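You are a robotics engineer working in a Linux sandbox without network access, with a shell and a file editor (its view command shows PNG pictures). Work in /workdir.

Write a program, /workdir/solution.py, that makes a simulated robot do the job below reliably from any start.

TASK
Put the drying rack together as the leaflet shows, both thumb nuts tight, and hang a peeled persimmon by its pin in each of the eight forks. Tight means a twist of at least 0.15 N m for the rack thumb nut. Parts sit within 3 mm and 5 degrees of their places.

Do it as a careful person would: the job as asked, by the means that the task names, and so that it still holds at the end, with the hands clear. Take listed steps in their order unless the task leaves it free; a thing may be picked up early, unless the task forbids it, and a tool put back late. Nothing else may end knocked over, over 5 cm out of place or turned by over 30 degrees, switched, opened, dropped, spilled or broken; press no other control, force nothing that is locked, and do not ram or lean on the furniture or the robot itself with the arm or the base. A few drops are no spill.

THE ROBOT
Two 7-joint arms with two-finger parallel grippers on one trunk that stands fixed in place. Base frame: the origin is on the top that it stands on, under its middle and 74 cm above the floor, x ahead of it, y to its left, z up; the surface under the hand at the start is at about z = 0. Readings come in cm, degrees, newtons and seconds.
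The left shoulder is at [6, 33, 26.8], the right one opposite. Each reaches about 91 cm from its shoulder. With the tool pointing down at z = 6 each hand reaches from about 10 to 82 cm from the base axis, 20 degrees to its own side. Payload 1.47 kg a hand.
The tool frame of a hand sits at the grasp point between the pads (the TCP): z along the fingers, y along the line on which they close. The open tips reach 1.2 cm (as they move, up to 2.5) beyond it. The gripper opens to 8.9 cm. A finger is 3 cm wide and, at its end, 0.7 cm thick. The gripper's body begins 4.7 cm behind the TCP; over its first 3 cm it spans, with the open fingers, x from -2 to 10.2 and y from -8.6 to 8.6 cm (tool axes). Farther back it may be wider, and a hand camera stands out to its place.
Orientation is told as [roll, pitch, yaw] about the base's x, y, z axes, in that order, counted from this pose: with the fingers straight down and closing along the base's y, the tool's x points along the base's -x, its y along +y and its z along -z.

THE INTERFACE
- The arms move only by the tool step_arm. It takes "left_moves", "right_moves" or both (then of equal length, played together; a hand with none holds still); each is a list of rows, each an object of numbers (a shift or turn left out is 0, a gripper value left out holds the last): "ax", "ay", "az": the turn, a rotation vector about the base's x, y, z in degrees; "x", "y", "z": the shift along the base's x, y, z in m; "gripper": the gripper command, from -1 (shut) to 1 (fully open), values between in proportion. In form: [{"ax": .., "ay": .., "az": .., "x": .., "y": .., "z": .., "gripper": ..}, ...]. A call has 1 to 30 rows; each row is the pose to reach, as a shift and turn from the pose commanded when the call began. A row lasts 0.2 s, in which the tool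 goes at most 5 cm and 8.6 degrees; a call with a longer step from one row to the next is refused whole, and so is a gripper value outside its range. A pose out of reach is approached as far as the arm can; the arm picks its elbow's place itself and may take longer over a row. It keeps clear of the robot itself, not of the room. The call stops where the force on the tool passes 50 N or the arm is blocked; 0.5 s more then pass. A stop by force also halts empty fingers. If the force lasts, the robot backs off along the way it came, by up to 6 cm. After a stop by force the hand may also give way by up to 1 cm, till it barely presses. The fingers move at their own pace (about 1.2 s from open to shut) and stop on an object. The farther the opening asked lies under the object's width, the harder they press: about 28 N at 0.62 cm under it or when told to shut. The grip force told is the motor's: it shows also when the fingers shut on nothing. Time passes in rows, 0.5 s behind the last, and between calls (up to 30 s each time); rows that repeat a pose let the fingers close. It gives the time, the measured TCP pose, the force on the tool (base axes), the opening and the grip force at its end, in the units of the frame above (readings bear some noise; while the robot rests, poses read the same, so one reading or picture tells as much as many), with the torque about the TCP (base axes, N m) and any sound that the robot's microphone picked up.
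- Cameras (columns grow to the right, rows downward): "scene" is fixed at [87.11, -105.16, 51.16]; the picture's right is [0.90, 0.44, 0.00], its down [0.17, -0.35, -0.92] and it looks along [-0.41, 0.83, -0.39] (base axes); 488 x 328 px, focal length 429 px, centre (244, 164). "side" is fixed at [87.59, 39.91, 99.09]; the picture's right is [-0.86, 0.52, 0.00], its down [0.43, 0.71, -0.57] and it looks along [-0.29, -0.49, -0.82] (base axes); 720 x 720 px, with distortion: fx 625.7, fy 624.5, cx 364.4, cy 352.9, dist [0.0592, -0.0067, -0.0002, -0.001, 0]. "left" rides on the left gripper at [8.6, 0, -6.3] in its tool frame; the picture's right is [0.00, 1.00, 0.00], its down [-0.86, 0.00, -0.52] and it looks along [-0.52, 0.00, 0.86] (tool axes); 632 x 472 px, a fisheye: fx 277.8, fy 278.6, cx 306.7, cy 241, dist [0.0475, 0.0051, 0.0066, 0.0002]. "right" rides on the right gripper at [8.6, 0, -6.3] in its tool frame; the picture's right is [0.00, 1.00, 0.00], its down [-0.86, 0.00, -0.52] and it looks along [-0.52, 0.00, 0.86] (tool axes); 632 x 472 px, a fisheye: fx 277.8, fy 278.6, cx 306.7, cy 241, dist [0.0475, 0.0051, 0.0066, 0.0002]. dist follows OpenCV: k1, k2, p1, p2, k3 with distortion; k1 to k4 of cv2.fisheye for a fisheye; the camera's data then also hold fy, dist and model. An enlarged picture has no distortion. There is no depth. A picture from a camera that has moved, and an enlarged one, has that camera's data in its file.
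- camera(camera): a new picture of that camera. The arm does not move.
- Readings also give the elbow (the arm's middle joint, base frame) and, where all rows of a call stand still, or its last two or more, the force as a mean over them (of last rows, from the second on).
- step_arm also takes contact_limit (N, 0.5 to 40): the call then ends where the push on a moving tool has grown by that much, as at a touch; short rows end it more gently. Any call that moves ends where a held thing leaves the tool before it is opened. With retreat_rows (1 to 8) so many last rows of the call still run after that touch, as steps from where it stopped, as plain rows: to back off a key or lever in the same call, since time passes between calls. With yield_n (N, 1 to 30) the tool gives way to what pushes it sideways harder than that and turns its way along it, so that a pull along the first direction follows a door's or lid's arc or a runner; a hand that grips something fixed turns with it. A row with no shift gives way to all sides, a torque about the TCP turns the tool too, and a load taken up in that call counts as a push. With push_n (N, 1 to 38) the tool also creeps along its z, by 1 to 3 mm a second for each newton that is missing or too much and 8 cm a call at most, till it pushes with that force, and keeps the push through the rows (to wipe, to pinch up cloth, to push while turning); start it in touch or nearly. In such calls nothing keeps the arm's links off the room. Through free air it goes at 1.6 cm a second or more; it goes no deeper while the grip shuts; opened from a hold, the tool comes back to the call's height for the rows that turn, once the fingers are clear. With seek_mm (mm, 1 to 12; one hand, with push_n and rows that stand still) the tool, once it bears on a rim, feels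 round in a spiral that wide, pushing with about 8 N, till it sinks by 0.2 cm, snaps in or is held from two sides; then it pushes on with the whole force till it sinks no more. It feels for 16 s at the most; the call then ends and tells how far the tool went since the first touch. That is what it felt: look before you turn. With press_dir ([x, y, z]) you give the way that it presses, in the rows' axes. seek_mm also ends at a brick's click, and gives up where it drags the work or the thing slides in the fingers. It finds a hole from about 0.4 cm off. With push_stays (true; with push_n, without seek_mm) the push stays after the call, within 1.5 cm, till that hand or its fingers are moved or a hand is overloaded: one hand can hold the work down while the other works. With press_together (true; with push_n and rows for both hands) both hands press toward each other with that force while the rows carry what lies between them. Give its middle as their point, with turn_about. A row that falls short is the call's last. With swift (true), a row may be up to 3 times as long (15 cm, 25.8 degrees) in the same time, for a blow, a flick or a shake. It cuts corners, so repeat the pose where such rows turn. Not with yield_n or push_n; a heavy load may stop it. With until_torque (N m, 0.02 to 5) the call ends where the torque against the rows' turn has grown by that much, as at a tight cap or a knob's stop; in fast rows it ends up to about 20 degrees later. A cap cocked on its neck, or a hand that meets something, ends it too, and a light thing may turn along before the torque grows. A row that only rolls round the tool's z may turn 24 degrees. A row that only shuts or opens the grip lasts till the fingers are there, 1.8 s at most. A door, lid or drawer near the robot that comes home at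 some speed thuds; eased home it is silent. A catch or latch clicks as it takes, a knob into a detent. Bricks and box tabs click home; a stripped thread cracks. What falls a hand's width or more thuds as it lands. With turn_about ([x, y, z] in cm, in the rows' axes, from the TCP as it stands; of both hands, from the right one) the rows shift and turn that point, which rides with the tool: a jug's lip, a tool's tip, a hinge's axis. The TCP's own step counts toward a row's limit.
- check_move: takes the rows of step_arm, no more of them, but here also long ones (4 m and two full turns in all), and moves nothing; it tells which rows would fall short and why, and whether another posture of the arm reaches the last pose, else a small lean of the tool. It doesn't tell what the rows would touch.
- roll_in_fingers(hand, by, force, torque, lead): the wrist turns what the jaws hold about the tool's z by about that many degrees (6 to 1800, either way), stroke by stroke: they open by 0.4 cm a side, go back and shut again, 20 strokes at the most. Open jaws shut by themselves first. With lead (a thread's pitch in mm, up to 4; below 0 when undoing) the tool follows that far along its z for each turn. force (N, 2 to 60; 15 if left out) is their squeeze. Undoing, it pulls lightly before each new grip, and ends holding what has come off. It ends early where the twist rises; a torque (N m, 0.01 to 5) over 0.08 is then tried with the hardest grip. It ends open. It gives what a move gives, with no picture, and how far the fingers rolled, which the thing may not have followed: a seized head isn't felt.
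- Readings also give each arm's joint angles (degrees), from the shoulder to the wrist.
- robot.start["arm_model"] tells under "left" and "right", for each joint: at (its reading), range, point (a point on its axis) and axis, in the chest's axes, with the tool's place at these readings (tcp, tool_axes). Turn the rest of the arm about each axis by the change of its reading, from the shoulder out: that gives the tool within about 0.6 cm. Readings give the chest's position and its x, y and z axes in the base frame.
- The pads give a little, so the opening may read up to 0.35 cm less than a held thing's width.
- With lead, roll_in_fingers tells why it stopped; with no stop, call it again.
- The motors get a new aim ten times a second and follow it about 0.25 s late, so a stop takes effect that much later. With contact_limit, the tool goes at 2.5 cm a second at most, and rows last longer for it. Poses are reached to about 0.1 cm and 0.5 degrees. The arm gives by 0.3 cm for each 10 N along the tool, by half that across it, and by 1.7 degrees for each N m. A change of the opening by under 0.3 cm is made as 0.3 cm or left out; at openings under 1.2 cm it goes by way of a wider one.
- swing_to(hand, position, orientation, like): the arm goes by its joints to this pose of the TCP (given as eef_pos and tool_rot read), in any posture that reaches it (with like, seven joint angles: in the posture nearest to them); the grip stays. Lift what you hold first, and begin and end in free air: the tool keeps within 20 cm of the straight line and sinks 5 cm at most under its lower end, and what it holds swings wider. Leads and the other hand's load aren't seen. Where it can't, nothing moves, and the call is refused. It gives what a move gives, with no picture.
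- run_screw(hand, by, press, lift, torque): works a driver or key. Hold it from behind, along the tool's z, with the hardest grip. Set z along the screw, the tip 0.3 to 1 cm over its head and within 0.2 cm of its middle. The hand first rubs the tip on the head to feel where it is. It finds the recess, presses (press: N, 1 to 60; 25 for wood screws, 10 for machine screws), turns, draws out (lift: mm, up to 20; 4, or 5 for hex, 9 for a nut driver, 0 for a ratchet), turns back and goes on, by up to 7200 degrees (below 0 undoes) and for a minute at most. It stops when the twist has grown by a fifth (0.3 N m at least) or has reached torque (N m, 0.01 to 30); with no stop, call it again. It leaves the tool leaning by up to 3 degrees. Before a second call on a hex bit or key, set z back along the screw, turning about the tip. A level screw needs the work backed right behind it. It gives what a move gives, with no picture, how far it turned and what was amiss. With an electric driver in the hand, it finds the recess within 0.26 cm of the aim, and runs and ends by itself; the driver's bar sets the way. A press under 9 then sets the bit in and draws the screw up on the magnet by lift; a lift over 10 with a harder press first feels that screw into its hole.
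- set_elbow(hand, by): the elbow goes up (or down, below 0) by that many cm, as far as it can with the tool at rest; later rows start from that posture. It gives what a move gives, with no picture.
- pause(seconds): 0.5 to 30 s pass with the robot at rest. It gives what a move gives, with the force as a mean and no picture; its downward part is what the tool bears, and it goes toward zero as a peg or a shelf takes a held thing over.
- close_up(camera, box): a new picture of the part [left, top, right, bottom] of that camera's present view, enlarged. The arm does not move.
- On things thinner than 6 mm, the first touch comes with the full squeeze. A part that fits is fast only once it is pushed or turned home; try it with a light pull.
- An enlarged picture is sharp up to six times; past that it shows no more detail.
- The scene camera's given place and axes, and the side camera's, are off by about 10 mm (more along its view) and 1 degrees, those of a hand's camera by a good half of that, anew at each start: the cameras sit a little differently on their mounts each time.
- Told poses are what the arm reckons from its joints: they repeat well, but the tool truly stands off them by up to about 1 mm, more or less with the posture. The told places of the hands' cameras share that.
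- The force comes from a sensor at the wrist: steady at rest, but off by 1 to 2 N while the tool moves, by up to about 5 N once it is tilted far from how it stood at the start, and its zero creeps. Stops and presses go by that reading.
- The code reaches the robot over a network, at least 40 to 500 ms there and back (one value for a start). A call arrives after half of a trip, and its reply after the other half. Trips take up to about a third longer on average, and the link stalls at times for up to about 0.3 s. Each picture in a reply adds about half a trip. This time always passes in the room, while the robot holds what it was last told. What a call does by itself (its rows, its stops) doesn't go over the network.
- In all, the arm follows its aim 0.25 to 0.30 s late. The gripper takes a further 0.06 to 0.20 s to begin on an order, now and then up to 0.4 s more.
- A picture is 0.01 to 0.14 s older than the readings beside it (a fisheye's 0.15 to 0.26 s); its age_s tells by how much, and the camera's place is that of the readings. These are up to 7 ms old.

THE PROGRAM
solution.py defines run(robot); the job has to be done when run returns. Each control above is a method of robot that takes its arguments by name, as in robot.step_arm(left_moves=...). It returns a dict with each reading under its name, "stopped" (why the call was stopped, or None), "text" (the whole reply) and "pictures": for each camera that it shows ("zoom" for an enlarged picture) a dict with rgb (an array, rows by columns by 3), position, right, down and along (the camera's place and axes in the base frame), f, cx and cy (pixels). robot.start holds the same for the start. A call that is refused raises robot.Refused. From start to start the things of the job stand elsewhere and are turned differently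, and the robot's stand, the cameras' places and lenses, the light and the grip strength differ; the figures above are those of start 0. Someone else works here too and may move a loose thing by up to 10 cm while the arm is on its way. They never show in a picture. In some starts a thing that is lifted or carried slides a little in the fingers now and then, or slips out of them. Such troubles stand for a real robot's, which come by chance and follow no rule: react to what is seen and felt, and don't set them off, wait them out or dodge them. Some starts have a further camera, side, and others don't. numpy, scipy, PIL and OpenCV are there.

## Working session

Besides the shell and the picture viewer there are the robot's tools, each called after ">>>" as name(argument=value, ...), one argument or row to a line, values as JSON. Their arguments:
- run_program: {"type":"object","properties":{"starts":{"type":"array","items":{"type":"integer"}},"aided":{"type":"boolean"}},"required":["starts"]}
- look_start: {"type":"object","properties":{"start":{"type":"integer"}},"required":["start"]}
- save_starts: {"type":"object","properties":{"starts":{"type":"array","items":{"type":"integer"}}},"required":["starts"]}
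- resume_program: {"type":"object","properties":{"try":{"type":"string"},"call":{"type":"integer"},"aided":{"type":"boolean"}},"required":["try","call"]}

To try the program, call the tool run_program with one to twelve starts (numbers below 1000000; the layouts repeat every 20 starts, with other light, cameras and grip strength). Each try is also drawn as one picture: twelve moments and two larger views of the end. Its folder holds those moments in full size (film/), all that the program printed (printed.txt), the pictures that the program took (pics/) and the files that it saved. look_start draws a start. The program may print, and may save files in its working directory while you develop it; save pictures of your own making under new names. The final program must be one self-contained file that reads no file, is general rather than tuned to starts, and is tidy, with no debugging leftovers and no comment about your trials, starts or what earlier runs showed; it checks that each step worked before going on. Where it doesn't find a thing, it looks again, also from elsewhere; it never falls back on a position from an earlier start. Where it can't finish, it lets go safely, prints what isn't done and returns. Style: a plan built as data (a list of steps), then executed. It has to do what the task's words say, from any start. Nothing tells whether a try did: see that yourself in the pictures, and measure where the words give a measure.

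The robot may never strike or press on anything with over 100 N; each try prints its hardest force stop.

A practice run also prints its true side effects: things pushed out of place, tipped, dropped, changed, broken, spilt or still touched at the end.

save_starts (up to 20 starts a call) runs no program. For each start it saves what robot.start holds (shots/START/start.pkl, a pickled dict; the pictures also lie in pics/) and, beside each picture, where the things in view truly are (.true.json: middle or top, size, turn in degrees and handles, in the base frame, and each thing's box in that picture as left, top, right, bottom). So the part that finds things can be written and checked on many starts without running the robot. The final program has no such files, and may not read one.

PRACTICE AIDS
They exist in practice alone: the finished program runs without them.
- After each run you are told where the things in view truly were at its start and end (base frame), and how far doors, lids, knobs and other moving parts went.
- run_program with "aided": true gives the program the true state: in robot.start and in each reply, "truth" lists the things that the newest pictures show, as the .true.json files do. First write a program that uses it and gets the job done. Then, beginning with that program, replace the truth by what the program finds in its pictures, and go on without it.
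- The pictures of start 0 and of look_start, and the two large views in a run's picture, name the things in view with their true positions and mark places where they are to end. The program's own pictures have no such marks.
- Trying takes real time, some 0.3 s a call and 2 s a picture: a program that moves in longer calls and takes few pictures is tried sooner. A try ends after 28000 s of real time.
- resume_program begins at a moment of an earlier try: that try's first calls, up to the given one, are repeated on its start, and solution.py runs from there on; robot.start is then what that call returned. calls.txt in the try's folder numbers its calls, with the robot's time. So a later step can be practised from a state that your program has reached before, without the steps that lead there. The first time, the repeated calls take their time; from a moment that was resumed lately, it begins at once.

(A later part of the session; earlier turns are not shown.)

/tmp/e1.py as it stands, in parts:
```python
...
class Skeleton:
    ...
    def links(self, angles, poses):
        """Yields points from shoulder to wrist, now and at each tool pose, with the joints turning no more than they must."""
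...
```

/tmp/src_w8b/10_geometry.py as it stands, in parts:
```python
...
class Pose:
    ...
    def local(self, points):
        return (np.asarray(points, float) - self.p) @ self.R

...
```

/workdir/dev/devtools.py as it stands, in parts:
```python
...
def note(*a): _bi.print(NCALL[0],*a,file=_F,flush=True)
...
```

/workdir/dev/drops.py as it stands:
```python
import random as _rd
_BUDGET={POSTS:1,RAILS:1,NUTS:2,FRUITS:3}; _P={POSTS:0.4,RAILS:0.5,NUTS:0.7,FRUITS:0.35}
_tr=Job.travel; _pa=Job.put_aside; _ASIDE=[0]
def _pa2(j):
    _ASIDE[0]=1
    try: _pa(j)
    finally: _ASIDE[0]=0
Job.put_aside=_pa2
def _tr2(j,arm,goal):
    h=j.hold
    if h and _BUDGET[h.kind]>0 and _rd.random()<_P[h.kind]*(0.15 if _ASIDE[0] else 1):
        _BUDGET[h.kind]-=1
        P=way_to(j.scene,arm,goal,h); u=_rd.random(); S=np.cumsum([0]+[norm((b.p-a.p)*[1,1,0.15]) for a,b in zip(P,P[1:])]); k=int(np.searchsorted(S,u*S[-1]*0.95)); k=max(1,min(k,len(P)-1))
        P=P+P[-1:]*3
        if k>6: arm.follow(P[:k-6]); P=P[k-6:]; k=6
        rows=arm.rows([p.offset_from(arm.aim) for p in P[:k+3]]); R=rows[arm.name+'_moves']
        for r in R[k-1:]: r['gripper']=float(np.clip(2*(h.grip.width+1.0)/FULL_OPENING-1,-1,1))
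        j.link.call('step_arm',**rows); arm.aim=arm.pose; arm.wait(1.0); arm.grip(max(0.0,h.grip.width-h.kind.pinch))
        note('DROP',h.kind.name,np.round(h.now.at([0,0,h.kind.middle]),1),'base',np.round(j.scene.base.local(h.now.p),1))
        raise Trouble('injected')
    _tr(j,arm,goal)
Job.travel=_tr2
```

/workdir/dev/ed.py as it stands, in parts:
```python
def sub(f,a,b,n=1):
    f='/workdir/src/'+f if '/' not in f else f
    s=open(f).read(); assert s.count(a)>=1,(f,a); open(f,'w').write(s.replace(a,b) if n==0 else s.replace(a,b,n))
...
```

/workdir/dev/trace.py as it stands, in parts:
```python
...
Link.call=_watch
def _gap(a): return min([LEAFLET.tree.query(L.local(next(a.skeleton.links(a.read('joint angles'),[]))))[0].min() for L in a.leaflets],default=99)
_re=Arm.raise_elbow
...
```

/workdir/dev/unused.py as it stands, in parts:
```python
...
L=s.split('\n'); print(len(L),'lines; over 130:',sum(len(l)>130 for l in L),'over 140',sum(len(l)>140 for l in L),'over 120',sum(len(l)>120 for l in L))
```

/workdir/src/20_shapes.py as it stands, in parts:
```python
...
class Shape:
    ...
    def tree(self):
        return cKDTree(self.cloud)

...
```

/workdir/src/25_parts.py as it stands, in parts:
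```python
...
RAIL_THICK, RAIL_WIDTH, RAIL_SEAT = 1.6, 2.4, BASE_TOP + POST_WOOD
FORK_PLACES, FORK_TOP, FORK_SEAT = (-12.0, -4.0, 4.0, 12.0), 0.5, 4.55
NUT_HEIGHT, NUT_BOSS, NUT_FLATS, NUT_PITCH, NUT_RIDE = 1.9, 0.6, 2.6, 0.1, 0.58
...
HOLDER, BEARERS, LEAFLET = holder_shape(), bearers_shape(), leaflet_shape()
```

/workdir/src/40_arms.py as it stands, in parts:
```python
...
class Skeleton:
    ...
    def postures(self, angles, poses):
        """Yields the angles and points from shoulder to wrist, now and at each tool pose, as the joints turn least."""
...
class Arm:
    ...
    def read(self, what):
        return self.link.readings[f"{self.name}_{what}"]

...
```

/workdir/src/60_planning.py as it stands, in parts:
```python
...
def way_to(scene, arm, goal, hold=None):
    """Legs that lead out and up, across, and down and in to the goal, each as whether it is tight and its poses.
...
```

```bash
cd /workdir; cat src/50_scene.py; cat src/38_recognise.py
```

```text
# ------------------------------------------------------------ what is where

PLAINLY_SHOWN = 0.44


def best_views(views, point):
    return sorted(views, key=lambda view: norm(view.eye.p - point) + 99.0 * (not view.clear(point[None])[0]))[:3]


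def box_gaps(points, boxes):
    """For each box, the signed distance of the nearest point."""
    if not len(points):
        return np.full(len(boxes), 99.0)
    out = np.maximum(boxes[:, 0::2] - points[:, None], points[:, None] - boxes[:, 1::2])
    return (np.linalg.norm(np.maximum(out, 0.0), axis=2) + np.minimum(out.max(2), 0.0)).min(0)


def gaps(cloud, pose, boxes, floor=0.0):
    """For each box that rides with the pose, how far it keeps from the cloud and from the floor."""
    points = pose.local(cloud)
    points = points[((points > boxes[:, 0::2].min(0) - 5.0) & (points < boxes[:, 1::2].max(0) + 5.0)).all(1)]
    lowest = pose.p[2] + np.minimum(boxes[:, 0::2] * pose.R[2], boxes[:, 1::2] * pose.R[2]).sum(1)
    return box_gaps(points, boxes), lowest - floor


@dataclass(eq=False)
class Place:
    """Where a part belongs in the base's frame, the offset and greatest lean it is brought in with, and where it was seen."""

    name: str
    kind: Kind
    seat: np.ndarray
    approach: np.ndarray
    lean: float = 0.0
    seen: Pose = None
    tight: bool = False


class Scene:
    """The base, the furniture, the loose and the placed parts, and the sightings and grips that proved wrong."""

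    def __init__(self, places):
        self.places = places
        self.base = None
        self.bearers = None
        self.first_views = None
        self.trays, self.holders, self.leaflets, self.loose = [], [], [], []
        self.mistaken, self.missed, self.lost, self.tried_spots = [], [], [], []

    @property
    def mapped(self):
        return self.first_views is not None

    def placed(self, kind=None):
        return [place for place in self.places if place.seen and kind in (None, place.kind)]

    def mounted(self, but=None):
        """The leaflet and the placed parts, as shapes with their poses."""
        return [(LEAFLET, pose) for pose in self.leaflets] + [
            (place.kind.shape, self.base @ place.seen) for place in self.placed() if place is not but]

    def loose_solids(self, but=None):
        return [(thing.kind.shape, thing.pose) for thing in self.loose if thing is not but]

    def solids(self, but=None):
        bare = [(BEARERS, self.bearers)] if self.placed(RAILS) else []
        return [(BASE, self.base), *((TRAY, pose) for pose in self.trays), *((HOLDER, pose) for pose in self.holders),
                *bare, *self.mounted(but), *self.loose_solids(but)]

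    def cloud(self, but=None, above=0.0):
        points = np.vstack([pose.at(shape.cloud) for shape, pose in self.solids(but)])
        return points[points[:, 2] > above]

    def screens(self, p, but=None):
        """What may stand in the way of a look at that point."""
        return [(shape, pose) for shape, pose in self.solids(but) if shape is LEAFLET
                or shape is not TRAY and np.linalg.norm(pose.at(shape.cloud[::7]) - p, axis=1).min() < 14.0]

    def floor(self, p):
        tops = [(self.base, (14.0, 7.5), BASE_TOP)] + [(tray, (15.3, 12.3), TRAY_FLOOR) for tray in self.trays]
        return next((top for pose, half, top in tops if (np.abs(pose.local(p)[:2]) < half).all()), 0.0)

    def find_base(self, views):
        found = Overhead([view.behind((LEAFLET, pose) for pose in self.leaflets) for view in views]).find(BASE_PATTERN, 1)
        if not found:
            raise Trouble("the rack's base isn't to be seen")
        _, x, y, yaw = found[0]
        self.base = level(x, y, 0.0, self.base.yaw + wrap(yaw - self.base.yaw, 180.0) if self.base else yaw)

    def find_furniture(self, views):
        overhead = Overhead(views)
        for poses, shape, pattern, most in ((self.leaflets, LEAFLET, LEAFLET_PATTERN, 1),
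                                            (self.trays, TRAY_OUTLINE, TRAY_PATTERN, 2)):
            fits = [locate(shape, [level(x, y, 0.0, yaw)], views, ON_TABLE, 1.2, 3.0, (0.5, 0.3))[0]
                    for _, x, y, yaw in overhead.find(pattern, most)]
            found = [level(*pose.p[:2], 0.0, pose.yaw) for pose in fits]
            poses[:] = found + [old for old in poses if all(norm(old.p - new.p) > 20.0 for new in found)][:most - len(found)]

    def follow_base(self, views):
        """Finds the base anew if it no longer shows where it was; the parts on it are then expected in their seats."""
        if support(BASE, self.base, [view.behind(self.mounted()) for view in views], 0.2) < 0.35:
            before = self.base
            self.find_base(views)
            options = []
            for guess in (before, self.base):
                self.base = guess
                options.append(locate(BASE, [guess], [view.behind(self.mounted()) for view in views], ON_TABLE, 1.5))
            self.base = max(options, key=lambda pair: pair[1])[0]
            for place in self.placed():
                yaw = place.seen.yaw if place.kind is NUTS else place.kind.squared(place.seen.yaw)
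                place.seen = level(*place.seat[:2], place.seen.p[2], yaw)

    def wanted(self, kind):
        return kind.count - len(self.placed(kind)) - sum(thing.kind is kind for thing in self.loose)

    def allows(self, thing, pose):
        """Whether the thing can lie that way: in nothing else, and on the floor or on something."""
        middle, cloud = pose.at([0.0, 0.0, thing.kind.middle]), pose.at(thing.kind.shape.cloud)
        if any(shape.contains(at.local(middle)) for shape, at in self.solids(thing) if shape not in (HOLDER, LEAFLET)):
            return False
        if any(norm(middle - other.middle) < 1.9 for other in self.loose if other is not thing):
            return False
        return cloud[:, 2].min() < self.floor(middle) + 1.4 or cKDTree(self.cloud(thing)).query(cloud)[0].min() < 0.8

    def admit(self, things):
        """Takes on the likeliest of the things, as long as some are wanted."""
        for thing in sorted(things, key=lambda thing: -thing.merit):
            if self.wanted(thing.kind) > 0 and thing not in self.loose and self.allows(thing, thing.pose):
                self.loose.append(thing)

    def find_loose(self, views):
        """Replaces the loose parts by those that the views show; each kind hides what lies behind it from the next."""
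        before, self.loose, doubtful = self.loose, [], []
        for kind in filter(self.wanted, KINDS):
            overhead = Overhead([view.behind(self.mounted() + self.loose_solids()) for view in views])
            for thing in self.matches(kind, overhead):
                thing.pose, shown = locate(kind.shape, thing.guesses, best_views(overhead.views, thing.middle), RESTING)
                thing.shown = shown * self.trust(thing)
                doubtful.append(thing)
            unseen = [thing for thing in before if not overhead.sees(thing.middle[None])]
            for things in (doubtful, unseen):
                self.admit(thing for thing in things if thing.kind is kind and thing.shown > PLAINLY_SHOWN)
        self.lost += [(thing.kind, thing.middle) for thing in before
                      if all(norm(thing.middle - now.middle) > 2.0 for now in self.loose)]
        for kind in filter(self.wanted, KINDS):
            for thing in doubtful:
                thing.score *= self.nearness(thing) if thing.kind is kind else 1.0
            self.admit(self.strays(kind, views) + [thing for thing in doubtful if thing.kind is kind])

    def matches(self, kind, overhead, lenient=False):
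        """Where the colours tell of a part of that kind."""
        for pattern, attitudes in kind.rests:
            for score, x, y, yaw in overhead.find(pattern, self.wanted(kind) + 2, lenient):
                guesses = [level(x, y, overhead.lift or self.floor(vec(x, y, 0.0)), yaw) @ attitude for attitude in attitudes]
                yield Thing(kind, guesses[0], guesses, score)

    def strays(self, kind, views):
        """Parts that lie in no usual way: leaning, on top of something, or far off. Wood counts only where it is new."""
        rack = tuple(self.base.p[axis] + side * 17.0 for axis in (0, 1) for side in (-1, 1))
        matches, found = [], []
        for lift, area in ((0.0, WIDE_AREA), (2.5, WIDE_AREA), (5.0, rack), (9.0, rack), (13.0, rack)):
            screens = [(shape, pose) for shape, pose in self.mounted() + self.loose_solids()
                       if shape is kind.shape or pose.at(shape.cloud)[:, 2].max() > lift + 4.0]
            overhead = Overhead([view.behind(screens) for view in views], lift, area, self.first_views if kind is POSTS else None)
            matches += self.matches(kind, overhead, lenient=True)
        for thing in matches:
            thing.score *= self.nearness(thing)
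        for thing in sorted(matches, key=lambda thing: -thing.score * self.trust(thing)):
            if len(found) < self.wanted(kind) + 2 and all(norm((thing.middle - other.middle)[:2]) > 3.0 for other in found):
                near = best_views([view.behind(self.screens(thing.middle)) for view in views], thing.middle)
                thing.pose, shown = recognise(thing, near, self.floor(thing.middle))
                thing.shown = shown * self.trust(thing)
                found.append(thing)
        return found

    def trust(self, thing):
        """Less than 1 where such a part was looked for in vain."""
        return 0.5 ** sum(kind is thing.kind and norm(thing.middle - p) < 2.5 for kind, p in self.mistaken)

    def nearness(self, thing):
        """Up to 1 near where such a part got lost."""
        distance = min((norm((thing.middle - p)[:2]) for kind, p in self.lost if kind is thing.kind), default=math.inf)
        return 0.25 + 0.75 * math.exp(-(distance / 25.0) ** 2)

    def neighbour(self, thing, but):
        """The nearest loose part that may keep the fingers from the thing, or None."""
        tree = cKDTree(thing.cloud)
        near = {other: tree.query(other.cloud)[0].min() for other in self.loose if other not in but and other.kind.landings}
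        return min((other for other in near if near[other] < 7.0), key=near.get, default=None)

    def note_fall(self, kind, pose):
        """A part that left the fingers right over the next empty place is taken to sit there, till that is looked at."""
        self.lost.append((kind, pose.at([0.0, 0.0, kind.middle])))
        place = next((place for place in self.places if place.kind is kind and not place.seen), None)
        pose = self.base.inverse() @ pose
        if place and norm((pose.p - place.seat)[:2]) < 1.0 and pose.p[2] < place.seat[2] + 5.0:
            place.seen = level(*place.seat + NUT_RIDE * (kind is NUTS) * UP, kind.squared(pose.yaw))

    def missing(self):
        """The names of what there should be more of."""
        furniture = ["tray"] * (len(self.trays) < 2) + ["leaflet"] * (not self.leaflets)
        return furniture + [kind.name for kind in KINDS if self.wanted(kind)]


# ------------------------------------------------- a part that lies any which way

class Likeness:
    """Rates many poses of a part at once by one picture's edges and colours, blurred to a scale."""

    def __init__(self, view, kind, near):
        self.view, self.kind = view, kind
        self.density = view.focal[0] / norm(near - view.eye.p)
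        image, sigma = view.smooth(0.03 * self.density)
        shade = 30.0 + np.linalg.norm(image, axis=2, keepdims=True)
        gx, gy = (cv2.Sobel(image, cv2.CV_32F, *order) * sigma / 4 / shade for order in ((1, 0), (0, 1)))
        doubled = np.dstack([(gx * gx - gy * gy).sum(2), 2 * (gx * gy).sum(2)])
        strength = np.sqrt(np.linalg.norm(doubled, axis=2, keepdims=True))
        layers = np.dstack([doubled / (strength + CLEAR_EDGE) ** 2 / sigma, colour_layers(view)[kind.colour]])
        uncovered = view.uncovered(but=(BASE, HOLDER, RAIL, POST if kind is not POSTS else None))
        self.layers = np.float32(layers * uncovered[..., None])
        self.blurred = self.layers

    def blur(self, scale):
        sigma = max(1.0, scale * self.density)
        self.blurred = cv2.GaussianBlur(self.layers, (0, 0), sigma)
        edges = self.blurred[..., :2] * 1.5 * sigma
        self.blurred[..., :2] = edges / np.maximum(np.linalg.norm(edges, axis=2, keepdims=True), 1.0)

    def under(self, pixels):
        column, row = np.moveaxis(np.rint(pixels.clip(0, self.view.size - 1)).astype(int), -1, 0)
        return self.blurred[row, column]

    def rate(self, origins, axes):
        shape, view = self.kind.shape, self.view
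        eyes = np.einsum("nji,nj->ni", axes, view.eye.p - origins)
        first, second = (eyes @ normals.T - (normals * shape.points).sum(1) for normals in (shape.face, shape.other))
        shown = np.where(shape.crease, np.maximum(first, second) > 0, first * second < 0)
        which, index = np.nonzero(shown & (~shape.crease | (np.arange(len(shape.points)) % 2 == 0)))
        points, tangents = (np.einsum("nij,nj->ni", axes[which], table[index]) for table in (shape.points, shape.tangents))
        pixels = view.project(origins[which] + points)
        du, dv = unit(view.project(origins[which] + points + 0.05 * tangents) - pixels).T
        edges, weight = self.under(pixels), shape.weight[index] * (1 + shape.crease[index])
        match = edges[:, 0] * (dv * dv - du * du) - edges[:, 1] * 2 * du * dv
        inner = self.kind.coloured[::len(self.kind.coloured) // 30]
        colour = self.under(view.project(origins[:, None] + inner @ axes.transpose(0, 2, 1)))[..., 2].mean(1)
        return np.bincount(which, weight * match, len(origins)) / (np.bincount(which, weight, len(origins)) + 8.0) + 0.6 * colour


def fittest(scores, axes, count):
    """The indices of the best poses, of which no more than a twelfth point the same way."""
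    kept, crowds = [], collections.Counter()
    for i in np.argsort(-scores):
        way = tuple(np.rint(2.5 * axes[i, :, 2]))
        crowds[way] += 1
        if crowds[way] <= count / 12:
            kept.append(i)
    return kept[:count]


def recognise(thing, views, floor):
    """The pose and support of a part near where it was seen, by letting many poses climb toward the pictures."""
    kind, shape, chance = thing.kind, thing.kind.shape, np.random.default_rng(0)
    judges = [Likeness(view, kind, thing.middle) for view in views]
    middle = vec(0.0, 0.0, kind.middle)
    levers = np.sqrt([(np.cross(shape.points - middle, axis) ** 2).sum(1).mean() for axis in np.eye(3)])

    def rate(middles, axes):
        origins = middles - axes @ middle
        sunk = floor - 0.3 - (origins[:, 2] + (axes[:, 2] @ shape.points[::9].T).min(1))
        return sum(judge.rate(origins, axes) for judge in judges) / len(judges) - 0.3 * np.maximum(sunk, 0.0)

    guessed = chance.choice([guess.R for guess in [thing.pose, *thing.guesses]], 800)
    likely = guessed @ turn(chance.normal(0, 20 / levers ** 0.5, (800, 3)))
    axes = np.concatenate([likely, Rotation.from_quat(chance.normal(size=(800, 4))).as_matrix()])
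    middles = thing.middle + chance.normal(0, [1.0, 1.0, 1.3], (len(axes), 3))
    for scale, rounds, count in ((0.9, 8, 900), (0.6, 10, 450), (0.4, 14, 240), (0.25, 20, 120), (0.15, 25, 60), (0.09, 25, 12)):
        for judge in judges:
            judge.blur(scale * min(1.0, levers.mean() / 2.5))
        scores = rate(middles, axes)
        for _ in range(rounds):
            steps = chance.normal(size=(len(axes), 6)) * scale * chance.choice([0.15, 0.4, 1.0], (len(axes), 1))
            trial = middles + steps[:, :3], axes @ turn(np.degrees(1.5 * steps[:, 3:] / levers))
            rated = rate(*trial)
            better = rated > scores
            middles[better], axes[better], scores[better] = trial[0][better], trial[1][better], rated[better]
        kept = fittest(scores, axes, count)
        middles, axes = middles[kept], axes[kept]
    best = [Pose(p - R @ middle, R) for p, R in zip(middles[:6], axes)]
    one_fork_on = [best[0] @ level(side * FORK_PITCH, 0, 0) for side in (-1, 1) if kind is RAILS]
    fits = [fit(shape, pose, views, leeway(0.5, 6.0)) for pose in best + one_fork_on]
    return max(((pose, support(shape, pose, views)) for pose in fits), key=lambda pair: pair[1])
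```

```bash
cd /workdir; python3 - <<'E'
exec(open('/workdir/dev/ed.py').read())
sub('25_parts.py',"FORK_PLACES, FORK_TOP, FORK_SEAT = (-12.0, -4.0, 4.0, 12.0), 0.5, 4.55","FORK_PITCH, FORK_TOP, FORK_SEAT = 8.0, 0.5, 4.55\nFORK_PLACES = tuple(FORK_PITCH * k for k in (-1.5, -0.5, 0.5, 1.5))")
s=open('dev/trace.py').read()
s=s.replace("def _gap(a): return min([LEAFLET.tree.query(L.local(next(a.skeleton.links(a.read('joint angles'),[]))))[0].min() for L in a.leaflets],default=99)",
"def _gap(a): return min([S.tree.query(L.local(next(a.skeleton.postures(a.read('joint angles'),[]))[1]))[0].min() for S,L in a.obstacles()],default=99)")
s+='''_fo=Arm.follow
def _fo2(a,poses,gently=False):
    t=a.link.readings['time_s']; _fo(a,poses,gently)
    if gently: note('GENTLE',a.name,len(poses),f"{a.link.readings['time_s']-t:.1f}s")
Arm.follow=_fo2
'''
open('dev/trace.py','w').write(s)
s=open('dev/drops.py').read()
s=s.replace("P=way_to(j.scene,arm,goal,h);","P=[p for _,l in way_to(j.scene,arm,goal,h) for p in l];")
open('dev/drops.py','w').write(s)
E
dev/mk.sh dev/trace.py; cat dev/devtools.py; python3 dev/unused.py; awk 'length>130' src/*.py
```

```text
import pickle as _pk, builtins as _bi, time as _tm, traceback as _tb
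np.set_printoptions(suppress=True,precision=2,linewidth=220)
LOG=[]; NCALL=[0]; TRUTH={}; _F=open('log.txt','w'); _T0=_tm.time()
def note(*a): _bi.print(NCALL[0],*a,file=_F,flush=True)
_call=Link.call
def _logged(self,control,**a):
    r=_call(self,control,**a); NCALL[0]+=1
    if r.get('pictures'):
        key=a.get('camera'); pics={k:{**{x:y for x,y in p.items() if x!='rgb'},'png':cv2.imencode('.png',np.asarray(p['rgb']))[1]} for k,p in r['pictures'].items()}
        LOG.append((NCALL[0],key,{'pictures':pics,'truth':r.get('truth')},{k:v for k,v in self.readings.items() if k not in('pictures','truth','text')}))
    if r.get('truth'): TRUTH['now']=r['truth']
    extra=[l for l in r['text'].split('\n') if not l.startswith(('left_','right_','left joints','right joints','chest','time_s'))]
    extra=[l.replace('changed by as much as was asked; the commanded pose now lies on the row\'s line, as far along as the tool got','(touch)') for l in extra]
    if control not in('camera','close_up') and extra: note('   [%s]'%control,' | '.join(extra)[:300])
    return r
Link.call=_logged
def show(a,tag=''):
    note(tag,a.name[0],a.read('eef_pos'),a.read('tool_rot'),'F',a.read('contact_force'),'T',a.read('ft_torque'),'o',a.opening,'g',a.read('gripper_force'),'q',[round(q) for q in a.read('joint angles')])
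def dump(): _pk.dump(LOG,open('log.pkl','wb'))
def fixed(link,cam,P,half):
    v=View(link.robot.start['pictures'][cam] if cam in link.robot.start['pictures'] else link.call('camera',camera=cam)['pictures'][cam],Lens()); u=np.clip(v.project(np.array(P,float)),half,v.size-half)
    return link.call('close_up',camera=cam,box=[int(x) for x in (*(u-half),*(u+half))])
def truth(name): return [t for t in TRUTH.get('now',[]) if name in t['name']]
def print(*a): note('PRINT',*a)
unused ['_', '_TI', 'fixed', 'truth']
_og ['j', 't']
2514 lines; over 130: 17 over 140 14 over 120 73
```

>>> run_program(
  starts=[2015,2008,2017,2013,2004,2010,2006,2000,2001,2002],
  aided=true,
)

```text
start 2015: the program ran to its end; ended at 1014 s after 556 calls; force stops 0; side effects: none; picture: runs/043_start2015/film.png
truly, at the start (base frame, cm): drying rack base middle [54.0, -8.3, 2.4], turned 91.0 degrees; rack post middle [41.5, -42.5, 7.1], turned 90.0 degrees; rack post middle [41.5, -33.5, 7.1], turned 90.0 degrees; fork rail middle [52.5, 27.1, 2.3], turned -177.0 degrees; peeled persimmon middle [62.5, -46.2, 3.8], turned 90.0 degrees; peeled persimmon middle [65.7, -36.3, 3.8], turned 165.0 degrees; peeled persimmon middle [67.1, -21.7, 3.3], turned 102.0 degrees; peeled persimmon middle [53.5, -46.2, 3.8], turned -159.0 degrees; peeled persimmon middle [53.5, -38.0, 3.8], turned -122.0 degrees; peeled persimmon middle [53.5, -29.8, 3.8], turned -85.0 degrees; peeled persimmon middle [63.7, 15.7, 3.8], turned -45.0 degrees; peeled persimmon middle [55.2, 15.3, 3.8], turned -8.0 degrees; rack thumb nut middle [45.9, 10.8, 1.5], turned 96.0 degrees; rack thumb nut middle [40.5, 10.5, 1.5], turned 116.0 degrees; drying rack leaflet middle [24.0, -8.0, 13.3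], turned 90.0 degrees; persimmon tray middle [52.5, -38.0, 1.3], turned 90.0 degrees
truly, at the end (base frame, cm): drying rack base middle [54.0, -8.3, 2.4], turned 90.0 degrees; rack post middle [54.1, -16.3, 8.6], turned 88.0 degrees; rack post middle [53.9, -0.3, 8.6], turned 88.0 degrees; fork rail middle [54.0, -8.4, 13.3], turned 91.0 degrees; peeled persimmon middle [58.6, -12.2, 10.0], turned 92.0 degrees; peeled persimmon middle [58.7, -20.3, 10.0], turned 172.0 degrees; peeled persimmon middle [58.6, -4.4, 10.0], turned 101.0 degrees; peeled persimmon middle [49.6, -20.5, 10.0], turned -129.0 degrees; peeled persimmon middle [49.5, -12.4, 10.0], turned -114.0 degrees; peeled persimmon middle [49.5, -4.4, 10.0], turned -100.0 degrees; peeled persimmon middle [58.3, 3.5, 10.0], turned -14.0 degrees; peeled persimmon middle [49.2, 3.5, 10.0], turned 22.0 degrees; rack thumb nut middle [53.9, -0.3, 15.0], turned 37.0 degrees; rack thumb nut middle [54.1, -16.3, 15.0], turned -5.0 degrees; patchwork cloth middle [32.0, 48.3, 2.4], its own corners [[31.7, 49.5, 0.6], [35.0, 59.9, 0.6], [29.1, 44.7, 3.1], [35.2, 43.0, 1.4]], 15% lying open; flat bamboo basket middle [34.5, 49.5, 1.8], turned 90.0 degrees

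start 2008: the program ran to its end; ended at 1494 s after 682 calls; force stops 0; side effects: none; picture: runs/043_start2008/film.png
truly, at the start (base frame, cm): drying rack base middle [53.7, -7.8, 2.4], turned -9.0 degrees; rack post middle [41.2, -41.6, 7.1], turned 83.0 degrees; rack post middle [42.3, -32.6, 7.1], turned 83.0 degrees; fork rail middle [55.3, 26.9, 2.3], turned 179.0 degrees; peeled persimmon middle [61.6, -47.8, 3.8], turned 83.0 degrees; peeled persimmon middle [62.6, -39.6, 3.8], turned 120.0 degrees; peeled persimmon middle [63.5, -31.5, 3.8], turned 157.0 degrees; peeled persimmon middle [49.7, -46.8, 3.8], turned -66.0 degrees; peeled persimmon middle [53.6, -38.5, 3.8], turned -129.0 degrees; peeled persimmon middle [54.6, -30.4, 3.8], turned -92.0 degrees; peeled persimmon middle [63.0, 15.0, 3.8], turned -48.0 degrees; peeled persimmon middle [54.5, 15.0, 3.8], turned -11.0 degrees; rack thumb nut middle [40.2, 16.1, 1.5], turned 10.0 degrees; rack thumb nut middle [35.9, 6.0, 1.3], turned -16.0 degrees; fork rail tray middle [52.5, 22.0, 0.8], turned 90.0 degrees; drying rack leaflet middle [24.0, -8.0, 13.3], turned 90.0 degrees
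truly, at the end (base frame, cm): drying rack base middle [53.7, -7.7, 2.4], turned -9.0 degrees; rack post middle [61.6, -8.9, 8.6], turned 79.0 degrees; rack post middle [45.8, -6.5, 8.6], turned 78.0 degrees; fork rail middle [53.7, -7.7, 13.3], turned 172.0 degrees; peeled persimmon middle [57.1, -12.8, 10.0], turned -173.0 degrees; peeled persimmon middle [65.0, -13.9, 10.0], turned -154.0 degrees; peeled persimmon middle [66.3, -5.0, 10.0], turned 67.0 degrees; peeled persimmon middle [41.1, -10.4, 10.0], turned 38.0 degrees; peeled persimmon middle [49.2, -11.6, 10.0], turned -33.0 degrees; peeled persimmon middle [42.5, -1.4, 10.0], turned -24.0 degrees; peeled persimmon middle [58.2, -3.9, 10.0], turned -114.0 degrees; peeled persimmon middle [50.4, -2.7, 10.0], turned -83.0 degrees; rack thumb nut middle [61.6, -8.9, 15.0], turned 26.0 degrees; rack thumb nut middle [45.8, -6.5, 15.0], turned -65.0 degrees; patchwork cloth middle [32.0, 48.3, 2.4], its own corners [[31.7, 49.5, 0.6], [35.0, 59.9, 0.6], [29.1, 44.7, 3.1], [35.2, 43.0, 1.4]], 15% lying open; flat bamboo basket middle [34.5, 49.5, 1.8], turned 90.0 degrees

start 2017: the program ran to its end; ended at 1436 s after 683 calls; force stops 0; side effects: none; picture: runs/043_start2017/film.png
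truly, at the start (base frame, cm): drying rack base middle [52.6, -19.2, 2.4], turned -4.0 degrees; rack post middle [41.9, -51.8, 7.1], turned 88.0 degrees; rack post middle [42.3, -42.8, 7.1], turned 88.0 degrees; fork rail middle [51.8, 17.7, 2.3], turned -179.0 degrees; peeled persimmon middle [62.7, -56.4, 3.8], turned 88.0 degrees; peeled persimmon middle [63.0, -48.2, 3.8], turned 125.0 degrees; peeled persimmon middle [63.4, -40.0, 3.8], turned 162.0 degrees; peeled persimmon middle [47.5, -56.2, 3.8], turned 83.0 degrees; peeled persimmon middle [54.1, -47.8, 3.8], turned -124.0 degrees; peeled persimmon middle [54.4, -39.6, 3.8], turned -87.0 degrees; peeled persimmon middle [62.4, 5.9, 3.8], turned -47.0 degrees; peeled persimmon middle [53.9, 5.8, 3.8], turned -10.0 degrees; rack thumb nut middle [46.3, 7.9, 1.5], turned 162.0 degrees; rack thumb nut middle [40.8, -3.6, 1.3], turned -177.0 degrees; persimmon tray middle [53.1, -47.8, 1.3], turned 88.0 degrees; fork rail tray middle [51.8, 12.7, 0.8], turned 91.0 degrees
truly, at the end (base frame, cm): drying rack base middle [52.5, -19.3, 2.4], turned -4.0 degrees; rack post middle [60.4, -19.8, 8.6], turned 83.0 degrees; rack post middle [44.5, -18.7, 8.6], turned 83.0 degrees; fork rail middle [52.5, -19.3, 13.3], turned 175.0 degrees; peeled persimmon middle [57.1, -15.0, 10.0], turned 20.0 degrees; peeled persimmon middle [65.0, -15.7, 10.0], turned 41.0 degrees; peeled persimmon middle [64.2, -24.7, 10.0], turned -90.0 degrees; peeled persimmon middle [40.2, -22.8, 10.0], turned -167.0 degrees; peeled persimmon middle [48.2, -23.4, 10.0], turned -15.0 degrees; peeled persimmon middle [56.2, -24.0, 10.0], turned -3.0 degrees; peeled persimmon middle [48.9, -14.4, 10.0], turned -106.0 degrees; peeled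 persimmon middle [41.1, -13.7, 10.0], turned -146.0 degrees; rack thumb nut middle [60.4, -19.8, 15.0], turned -13.0 degrees; rack thumb nut middle [44.5, -18.7, 15.0], turned 126.0 degrees; patchwork cloth middle [32.1, 38.3, 2.4], its own corners [[31.8, 39.5, 0.6], [35.0, 49.9, 0.6], [29.1, 34.6, 3.1], [35.2, 33.0, 1.4]], 15% lying open; flat bamboo basket middle [34.5, 39.5, 1.8], turned 90.0 degrees

start 2013: the program ran to its end; ended at 1710 s after 828 calls; force stops 0; side effects: none; picture: runs/043_start2013/film.png
truly, at the start (base frame, cm): drying rack base middle [52.8, -13.3, 2.4], turned 161.0 degrees; rack post middle [42.6, -47.9, 7.1], turned 92.0 degrees; rack post middle [42.2, -38.9, 7.1], turned 92.0 degrees; fork rail middle [52.8, 22.1, 2.3], turned 179.0 degrees; peeled persimmon middle [63.7, -50.9, 3.8], turned 92.0 degrees; peeled persimmon middle [63.4, -42.7, 3.8], turned 129.0 degrees; peeled persimmon middle [63.1, -34.5, 3.8], turned 166.0 degrees; peeled persimmon middle [55.8, -51.9, 3.8], turned -39.0 degrees; peeled persimmon middle [54.4, -43.0, 3.8], turned -120.0 degrees; peeled persimmon middle [54.1, -34.8, 3.8], turned -83.0 degrees; peeled persimmon middle [63.0, 9.9, 3.8], turned -49.0 degrees; peeled persimmon middle [54.5, 10.1, 3.8], turned -12.0 degrees; rack thumb nut middle [48.0, 6.1, 1.5], turned -165.0 degrees; rack thumb nut middle [28.8, 13.6, 1.0], turned -53.0 degrees; drying rack leaflet middle [23.7, -14.5, 13.3], turned 92.0 degrees; persimmon tray middle [53.4, -43.0, 1.3], turned 92.0 degrees
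truly, at the end (base frame, cm): drying rack base middle [52.7, -13.4, 2.4], turned 161.0 degrees; rack post middle [60.2, -16.0, 8.6], turned 68.0 degrees; rack post middle [45.2, -10.8, 8.6], turned 158.0 degrees; fork rail middle [52.8, -13.4, 13.3], turned 161.0 degrees; peeled persimmon middle [65.6, -13.0, 10.0], turned 19.0 degrees; peeled persimmon middle [62.8, -21.6, 10.0], turned -63.0 degrees; peeled persimmon middle [58.0, -10.5, 10.0], turned 57.0 degrees; peeled persimmon middle [47.6, -16.4, 10.0], turned 67.0 degrees; peeled persimmon middle [55.0, -18.9, 10.0], turned -46.0 degrees; peeled persimmon middle [40.0, -13.8, 10.0], turned 165.0 degrees; peeled persimmon middle [50.5, -7.9, 10.0], turned -149.0 degrees; peeled persimmon middle [42.9, -5.1, 10.0], turned 5.0 degrees; rack thumb nut middle [60.2, -16.0, 15.0], turned 103.0 degrees; rack thumb nut middle [45.2, -10.8, 15.0], turned -161.0 degrees; patchwork cloth middle [32.0, 43.3, 2.4], its own corners [[31.7, 44.5, 0.6], [35.0, 54.9, 0.6], [29.1, 39.7, 3.1], [35.2, 38.0, 1.4]], 15% lying open; flat bamboo basket middle [34.5, 44.5, 1.8], turned 90.0 degrees

start 2004: the program ran to its end; ended at 1303 s after 605 calls; force stops 0; side effects: none; picture: runs/043_start2004/film.png
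truly, at the start (base frame, cm): drying rack base middle [52.8, -4.4, 2.4], turned -15.0 degrees; rack post middle [43.4, -42.9, 7.1], turned 89.0 degrees; rack post middle [43.5, -33.9, 7.1], turned 89.0 degrees; fork rail middle [52.5, 27.0, 2.3], turned -180.0 degrees; peeled persimmon middle [64.3, -46.9, 3.8], turned 89.0 degrees; peeled persimmon middle [64.5, -38.7, 3.8], turned 126.0 degrees; peeled persimmon middle [67.4, -21.4, 3.3], turned -104.0 degrees; peeled persimmon middle [55.3, -46.8, 3.8], turned -160.0 degrees; peeled persimmon middle [55.5, -38.6, 3.8], turned -123.0 degrees; peeled persimmon middle [55.6, -30.4, 3.8], turned -86.0 degrees; peeled persimmon middle [63.0, 15.0, 3.8], turned -48.0 degrees; peeled persimmon middle [54.9, 13.3, 3.8], turned 90.0 degrees; rack thumb nut middle [48.4, 11.7, 1.5], turned 43.0 degrees; rack thumb nut middle [43.0, 11.9, 1.5], turned -178.0 degrees; drying rack leaflet middle [23.9, -2.9, 13.3], turned 90.0 degrees; fork rail tray middle [52.5, 22.0, 0.8], turned 90.0 degrees
truly, at the end (base frame, cm): drying rack base middle [52.9, -4.4, 2.4], turned -15.0 degrees; rack post middle [60.6, -6.5, 8.6], turned 163.0 degrees; rack post middle [45.2, -2.4, 8.6], turned 163.0 degrees; fork rail middle [52.9, -4.5, 13.3], turned 165.0 degrees; peeled persimmon middle [55.6, -10.0, 10.0], turned -179.0 degrees; peeled persimmon middle [63.3, -12.0, 10.0], turned -141.0 degrees; peeled persimmon middle [57.9, -1.2, 10.0], turned -52.0 degrees; peeled persimmon middle [40.1, -5.7, 10.0], turned -59.0 degrees; peeled persimmon middle [47.9, -7.8, 10.0], turned -54.0 degrees; peeled persimmon middle [42.5, 3.2, 10.0], turned -19.0 degrees; peeled persimmon middle [65.7, -3.3, 10.0], turned -138.0 degrees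; peeled persimmon middle [50.2, 0.9, 10.0], turned 21.0 degrees; rack thumb nut middle [60.6, -6.5, 15.0], turned -20.0 degrees; rack thumb nut middle [45.2, -2.4, 15.0], turned 112.0 degrees; patchwork cloth middle [32.0, 48.3, 2.4], its own corners [[31.7, 49.5, 0.6], [35.0, 59.9, 0.6], [29.1, 44.7, 3.1], [35.2, 43.0, 1.4]], 15% lying open; flat bamboo basket middle [34.5, 49.5, 1.8], turned 90.0 degrees

start 2010: the program ran to its end; ended at 1185 s after 603 calls; force stops 0; side effects: none; picture: runs/043_start2010/film.png
truly, at the start (base frame, cm): drying rack base middle [54.6, -5.1, 2.4], turned 14.0 degrees; rack post middle [41.8, -41.8, 7.1], turned 86.0 degrees; rack post middle [42.4, -32.9, 7.1], turned 86.0 degrees; fork rail middle [52.5, 27.0, 2.3], turned -180.0 degrees; peeled persimmon middle [62.5, -47.0, 3.8], turned 86.0 degrees; peeled persimmon middle [63.0, -38.8, 3.8], turned 123.0 degrees; peeled persimmon middle [66.8, -29.3, 3.8], turned -156.0 degrees; peeled persimmon middle [53.5, -46.3, 3.8], turned -163.0 degrees; peeled persimmon middle [54.0, -38.2, 3.8], turned -126.0 degrees; peeled persimmon middle [54.6, -30.0, 3.8], turned -89.0 degrees; peeled persimmon middle [63.0, 15.0, 3.8], turned -48.0 degrees; peeled persimmon middle [54.5, 15.0, 3.8], turned -11.0 degrees; rack thumb nut middle [42.4, 13.8, 1.5], turned 30.0 degrees; rack thumb nut middle [28.2, 17.9, 1.0], turned -33.0 degrees; persimmon tray middle [53.0, -38.1, 1.3], turned 86.0 degrees; drying rack leaflet middle [24.0, -8.0, 13.3], turned 90.0 degrees
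truly, at the end (base frame, cm): drying rack base middle [54.6, -5.1, 2.4], turned 14.0 degrees; rack post middle [62.3, -3.2, 8.6], turned 101.0 degrees; rack post middle [46.8, -7.1, 8.6], turned 102.0 degrees; fork rail middle [54.6, -5.1, 13.3], turned -165.0 degrees; peeled persimmon middle [52.0, -10.6, 10.0], turned -170.0 degrees; peeled persimmon middle [59.7, -8.5, 10.0], turned -118.0 degrees; peeled persimmon middle [67.5, -6.5, 10.0], turned -54.0 degrees; peeled persimmon middle [44.1, -12.6, 10.0], turned -55.0 degrees; peeled persimmon middle [41.9, -3.8, 10.0], turned 151.0 degrees; peeled persimmon middle [49.7, -1.8, 10.0], turned 176.0 degrees; peeled persimmon middle [65.0, 2.3, 10.0], turned -106.0 degrees; peeled persimmon middle [57.4, 0.2, 10.0], turned -62.0 degrees; rack thumb nut middle [46.8, -7.1, 15.0], turned -38.0 degrees; rack thumb nut middle [62.3, -3.2, 15.0], turned -41.0 degrees; patchwork cloth middle [32.0, 48.3, 2.4], its own corners [[31.7, 49.5, 0.6], [35.0, 59.9, 0.6], [29.1, 44.7, 3.1], [35.2, 43.0, 1.4]], 15% lying open; flat bamboo basket middle [34.5, 49.5, 1.8], turned 90.0 degrees

start 2006: the program ran to its end; ended at 1176 s after 631 calls; force stops 0; side effects: none; picture: runs/043_start2006/film.png
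truly, at the start (base frame, cm): drying rack base middle [55.7, -8.6, 2.4], turned 89.0 degrees; rack post middle [40.9, -42.6, 7.1], turned 90.0 degrees; rack post middle [40.9, -33.6, 7.1], turned 90.0 degrees; fork rail middle [51.9, 25.7, 2.3], turned 179.0 degrees; peeled persimmon middle [61.9, -46.5, 3.8], turned 90.0 degrees; peeled persimmon middle [61.9, -38.3, 3.8], turned 127.0 degrees; peeled persimmon middle [62.0, -30.1, 3.8], turned 164.0 degrees; peeled persimmon middle [52.9, -46.4, 3.8], turned -159.0 degrees; peeled persimmon middle [52.9, -38.2, 3.8], turned -122.0 degrees; peeled persimmon middle [53.0, -30.0, 3.8], turned -85.0 degrees; peeled persimmon middle [62.2, 13.5, 3.8], turned -49.0 degrees; peeled persimmon middle [53.7, 13.7, 3.8], turned -12.0 degrees; rack thumb nut middle [46.2, 13.8, 1.5], turned 89.0 degrees; rack thumb nut middle [42.7, 10.1, 1.5], turned -153.0 degrees; drying rack leaflet middle [23.8, -13.1, 13.3], turned 90.0 degrees; fork rail tray middle [51.8, 20.7, 0.8], turned 89.0 degrees
truly, at the end (base frame, cm): drying rack base middle [55.7, -8.6, 2.4], turned 89.0 degrees; rack post middle [55.5, -16.6, 8.6], turned 86.0 degrees; rack post middle [55.8, -0.6, 8.6], turned 86.0 degrees; fork rail middle [55.7, -8.6, 13.3], turned 88.0 degrees; peeled persimmon middle [60.0, -20.7, 10.0], turned 112.0 degrees; peeled persimmon middle [60.1, -12.7, 10.0], turned 138.0 degrees; peeled persimmon middle [60.4, -4.7, 10.0], turned 161.0 degrees; peeled persimmon middle [50.9, -20.5, 10.0], turned -133.0 degrees; peeled persimmon middle [51.1, -12.6, 10.0], turned -114.0 degrees; peeled persimmon middle [51.2, -4.6, 10.0], turned -78.0 degrees; peeled persimmon middle [60.6, 3.2, 10.0], turned -26.0 degrees; peeled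 persimmon middle [51.4, 3.6, 10.0], turned 15.0 degrees; rack thumb nut middle [55.8, -0.6, 15.0], turned 81.0 degrees; rack thumb nut middle [55.5, -16.6, 15.0], turned 82.0 degrees; patchwork cloth middle [32.0, 48.3, 2.4], its own corners [[31.7, 49.5, 0.6], [35.0, 59.9, 0.6], [29.1, 44.7, 3.1], [35.2, 43.0, 1.4]], 15% lying open; flat bamboo basket middle [34.5, 49.5, 1.8], turned 90.0 degrees

start 2000: the program ran to its end; ended at 1079 s after 577 calls; force stops 0; side effects: none; picture: runs/043_start2000/film.png
truly, at the start (base frame, cm): drying rack base middle [49.8, -7.7, 2.4], turned 82.0 degrees; rack post middle [41.5, -42.5, 7.1], turned 90.0 degrees; rack post middle [41.5, -33.5, 7.1], turned 90.0 degrees; fork rail middle [58.3, 27.8, 2.3], turned -5.0 degrees; peeled persimmon middle [62.5, -46.2, 3.8], turned 90.0 degrees; peeled persimmon middle [62.5, -38.0, 3.8], turned 127.0 degrees; peeled persimmon middle [62.5, -29.8, 3.8], turned 164.0 degrees; peeled persimmon middle [53.5, -46.2, 3.8], turned -159.0 degrees; peeled persimmon middle [53.5, -38.0, 3.8], turned -122.0 degrees; peeled persimmon middle [53.5, -29.8, 3.8], turned -85.0 degrees; peeled persimmon middle [63.8, 16.4, 3.8], turned -89.0 degrees; peeled persimmon middle [54.9, 15.0, 3.8], turned -10.0 degrees; rack thumb nut middle [47.3, 17.4, 1.5], turned 8.0 degrees; rack thumb nut middle [42.1, 11.0, 1.5], turned -29.0 degrees; drying rack leaflet middle [23.7, 2.9, 13.3], turned 89.0 degrees; fork rail tray middle [52.8, 22.0, 0.8], turned 91.0 degrees
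truly, at the end (base frame, cm): drying rack base middle [49.8, -7.6, 2.4], turned 82.0 degrees; rack post middle [48.6, -15.5, 8.6], turned 79.0 degrees; rack post middle [50.9, 0.3, 8.6], turned 169.0 degrees; fork rail middle [49.7, -7.6, 13.3], turned -98.0 degrees; peeled persimmon middle [52.5, -20.1, 10.0], turned 97.0 degrees; peeled persimmon middle [53.7, -12.3, 10.0], turned 117.0 degrees; peeled persimmon middle [54.8, -4.2, 10.0], turned 135.0 degrees; peeled persimmon middle [43.5, -18.9, 10.0], turned -144.0 degrees; peeled persimmon middle [44.6, -10.9, 10.0], turned -134.0 degrees; peeled persimmon middle [45.7, -3.0, 10.0], turned -98.0 degrees; peeled persimmon middle [55.9, 3.6, 10.0], turned -88.0 degrees; peeled persimmon middle [46.9, 5.0, 10.0], turned -11.0 degrees; rack thumb nut middle [50.9, 0.3, 15.0], turned -18.0 degrees; rack thumb nut middle [48.6, -15.6, 15.0], turned -105.0 degrees; patchwork cloth middle [32.0, 48.3, 2.4], its own corners [[31.7, 49.5, 0.6], [35.0, 59.9, 0.6], [29.1, 44.7, 3.1], [35.2, 43.0, 1.4]], 15% lying open; flat bamboo basket middle [34.5, 49.5, 1.8], turned 90.0 degrees

start 2001: the program ran to its end; ended at 1127 s after 571 calls; force stops 0; side effects: none; picture: runs/043_start2001/film.png
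truly, at the start (base frame, cm): drying rack base middle [48.2, -6.8, 2.4], turned 90.0 degrees; rack post middle [43.0, -40.5, 7.1], turned 85.0 degrees; rack post middle [43.7, -31.6, 7.1], turned 85.0 degrees; fork rail middle [52.5, 27.0, 2.3], turned -180.0 degrees; peeled persimmon middle [63.6, -46.0, 3.8], turned 85.0 degrees; peeled persimmon middle [64.3, -37.8, 3.8], turned 122.0 degrees; peeled persimmon middle [67.4, -29.3, 3.8], turned -146.0 degrees; peeled persimmon middle [54.6, -45.2, 3.8], turned -164.0 degrees; peeled persimmon middle [55.3, -37.1, 3.8], turned -127.0 degrees; peeled persimmon middle [56.0, -28.9, 3.8], turned -90.0 degrees; peeled persimmon middle [63.0, 15.0, 3.8], turned -48.0 degrees; peeled persimmon middle [54.5, 15.0, 3.8], turned -11.0 degrees; rack thumb nut middle [48.5, 15.0, 1.5], turned 86.0 degrees; rack thumb nut middle [38.4, 14.0, 1.5], turned 63.0 degrees; fork rail tray middle [52.5, 22.0, 0.8], turned 90.0 degrees; drying rack leaflet middle [24.0, -8.4, 13.3], turned 90.0 degrees
truly, at the end (base frame, cm): drying rack base middle [48.2, -6.8, 2.4], turned 90.0 degrees; rack post middle [48.3, -14.8, 8.6], turned 88.0 degrees; rack post middle [48.2, 1.2, 8.6], turned 87.0 degrees; fork rail middle [48.2, -6.9, 13.3], turned 90.0 degrees; peeled persimmon middle [52.7, -18.9, 10.0], turned 97.0 degrees; peeled persimmon middle [52.7, -10.9, 10.0], turned 130.0 degrees; peeled persimmon middle [52.8, -3.0, 10.0], turned -157.0 degrees; peeled persimmon middle [43.6, -18.8, 10.0], turned -155.0 degrees; peeled persimmon middle [43.6, -10.8, 10.0], turned -119.0 degrees; peeled persimmon middle [43.6, -2.8, 10.0], turned -82.0 degrees; peeled persimmon middle [52.9, 5.1, 10.0], turned -47.0 degrees; peeled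 persimmon middle [43.7, 5.1, 10.0], turned 6.0 degrees; rack thumb nut middle [48.2, 1.2, 15.0], turned 76.0 degrees; rack thumb nut middle [48.3, -14.8, 15.0], turned 39.0 degrees; patchwork cloth middle [32.0, 48.3, 2.4], its own corners [[31.7, 49.5, 0.6], [35.0, 59.9, 0.6], [29.1, 44.7, 3.1], [35.2, 43.0, 1.4]], 15% lying open; flat bamboo basket middle [34.5, 49.5, 1.8], turned 90.0 degrees

start 2002: the program ran to its end; ended at 1033 s after 562 calls; force stops 0; side effects: none; picture: runs/043_start2002/film.png
truly, at the start (base frame, cm): drying rack base middle [51.8, -4.5, 2.4], turned 176.0 degrees; rack post middle [41.5, -42.5, 7.1], turned 90.0 degrees; rack post middle [41.5, -33.5, 7.1], turned 90.0 degrees; fork rail middle [52.0, 27.4, 2.3], turned -179.0 degrees; peeled persimmon middle [62.5, -46.2, 3.8], turned 90.0 degrees; peeled persimmon middle [62.5, -38.0, 3.8], turned 127.0 degrees; peeled persimmon middle [66.8, -21.9, 3.3], turned 14.0 degrees; peeled persimmon middle [53.5, -46.2, 3.8], turned -159.0 degrees; peeled persimmon middle [53.5, -38.0, 3.8], turned -122.0 degrees; peeled persimmon middle [53.5, -29.8, 3.8], turned -85.0 degrees; peeled persimmon middle [62.7, 15.5, 3.8], turned -47.0 degrees; peeled persimmon middle [54.2, 15.4, 3.8], turned -10.0 degrees; rack thumb nut middle [47.7, 14.1, 1.5], turned -91.0 degrees; rack thumb nut middle [39.6, 12.3, 1.5], turned -151.0 degrees; drying rack leaflet middle [24.2, -6.5, 13.3], turned 92.0 degrees; persimmon tray middle [52.5, -38.0, 1.3], turned 90.0 degrees
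truly, at the end (base frame, cm): drying rack base middle [51.7, -4.5, 2.4], turned 176.0 degrees; rack post middle [59.7, -5.0, 8.6], turned 84.0 degrees; rack post middle [43.8, -4.0, 8.6], turned 84.0 degrees; fork rail middle [51.8, -4.6, 13.3], turned 177.0 degrees; peeled persimmon middle [55.5, -9.4, 10.0], turned -159.0 degrees; peeled persimmon middle [56.0, -0.3, 10.0], turned 50.0 degrees; peeled persimmon middle [63.4, -9.8, 10.0], turned 84.0 degrees; peeled persimmon middle [39.5, -8.5, 10.0], turned -67.0 degrees; peeled persimmon middle [47.4, -8.9, 10.0], turned -30.0 degrees; peeled persimmon middle [40.1, 0.7, 10.0], turned 0.0 degrees; peeled persimmon middle [64.0, -0.8, 10.0], turned -117.0 degrees; peeled persimmon middle [47.9, 0.2, 10.0], turned -70.0 degrees; rack thumb nut middle [59.7, -5.0, 15.0], turned -103.0 degrees; rack thumb nut middle [43.8, -4.0, 15.0], turned 123.0 degrees; patchwork cloth middle [32.0, 48.3, 2.4], its own corners [[31.7, 49.5, 0.6], [35.0, 59.9, 0.6], [29.1, 44.7, 3.1], [35.2, 43.0, 1.4]], 15% lying open; flat bamboo basket middle [34.5, 49.5, 1.8], turned 90.0 degrees
```

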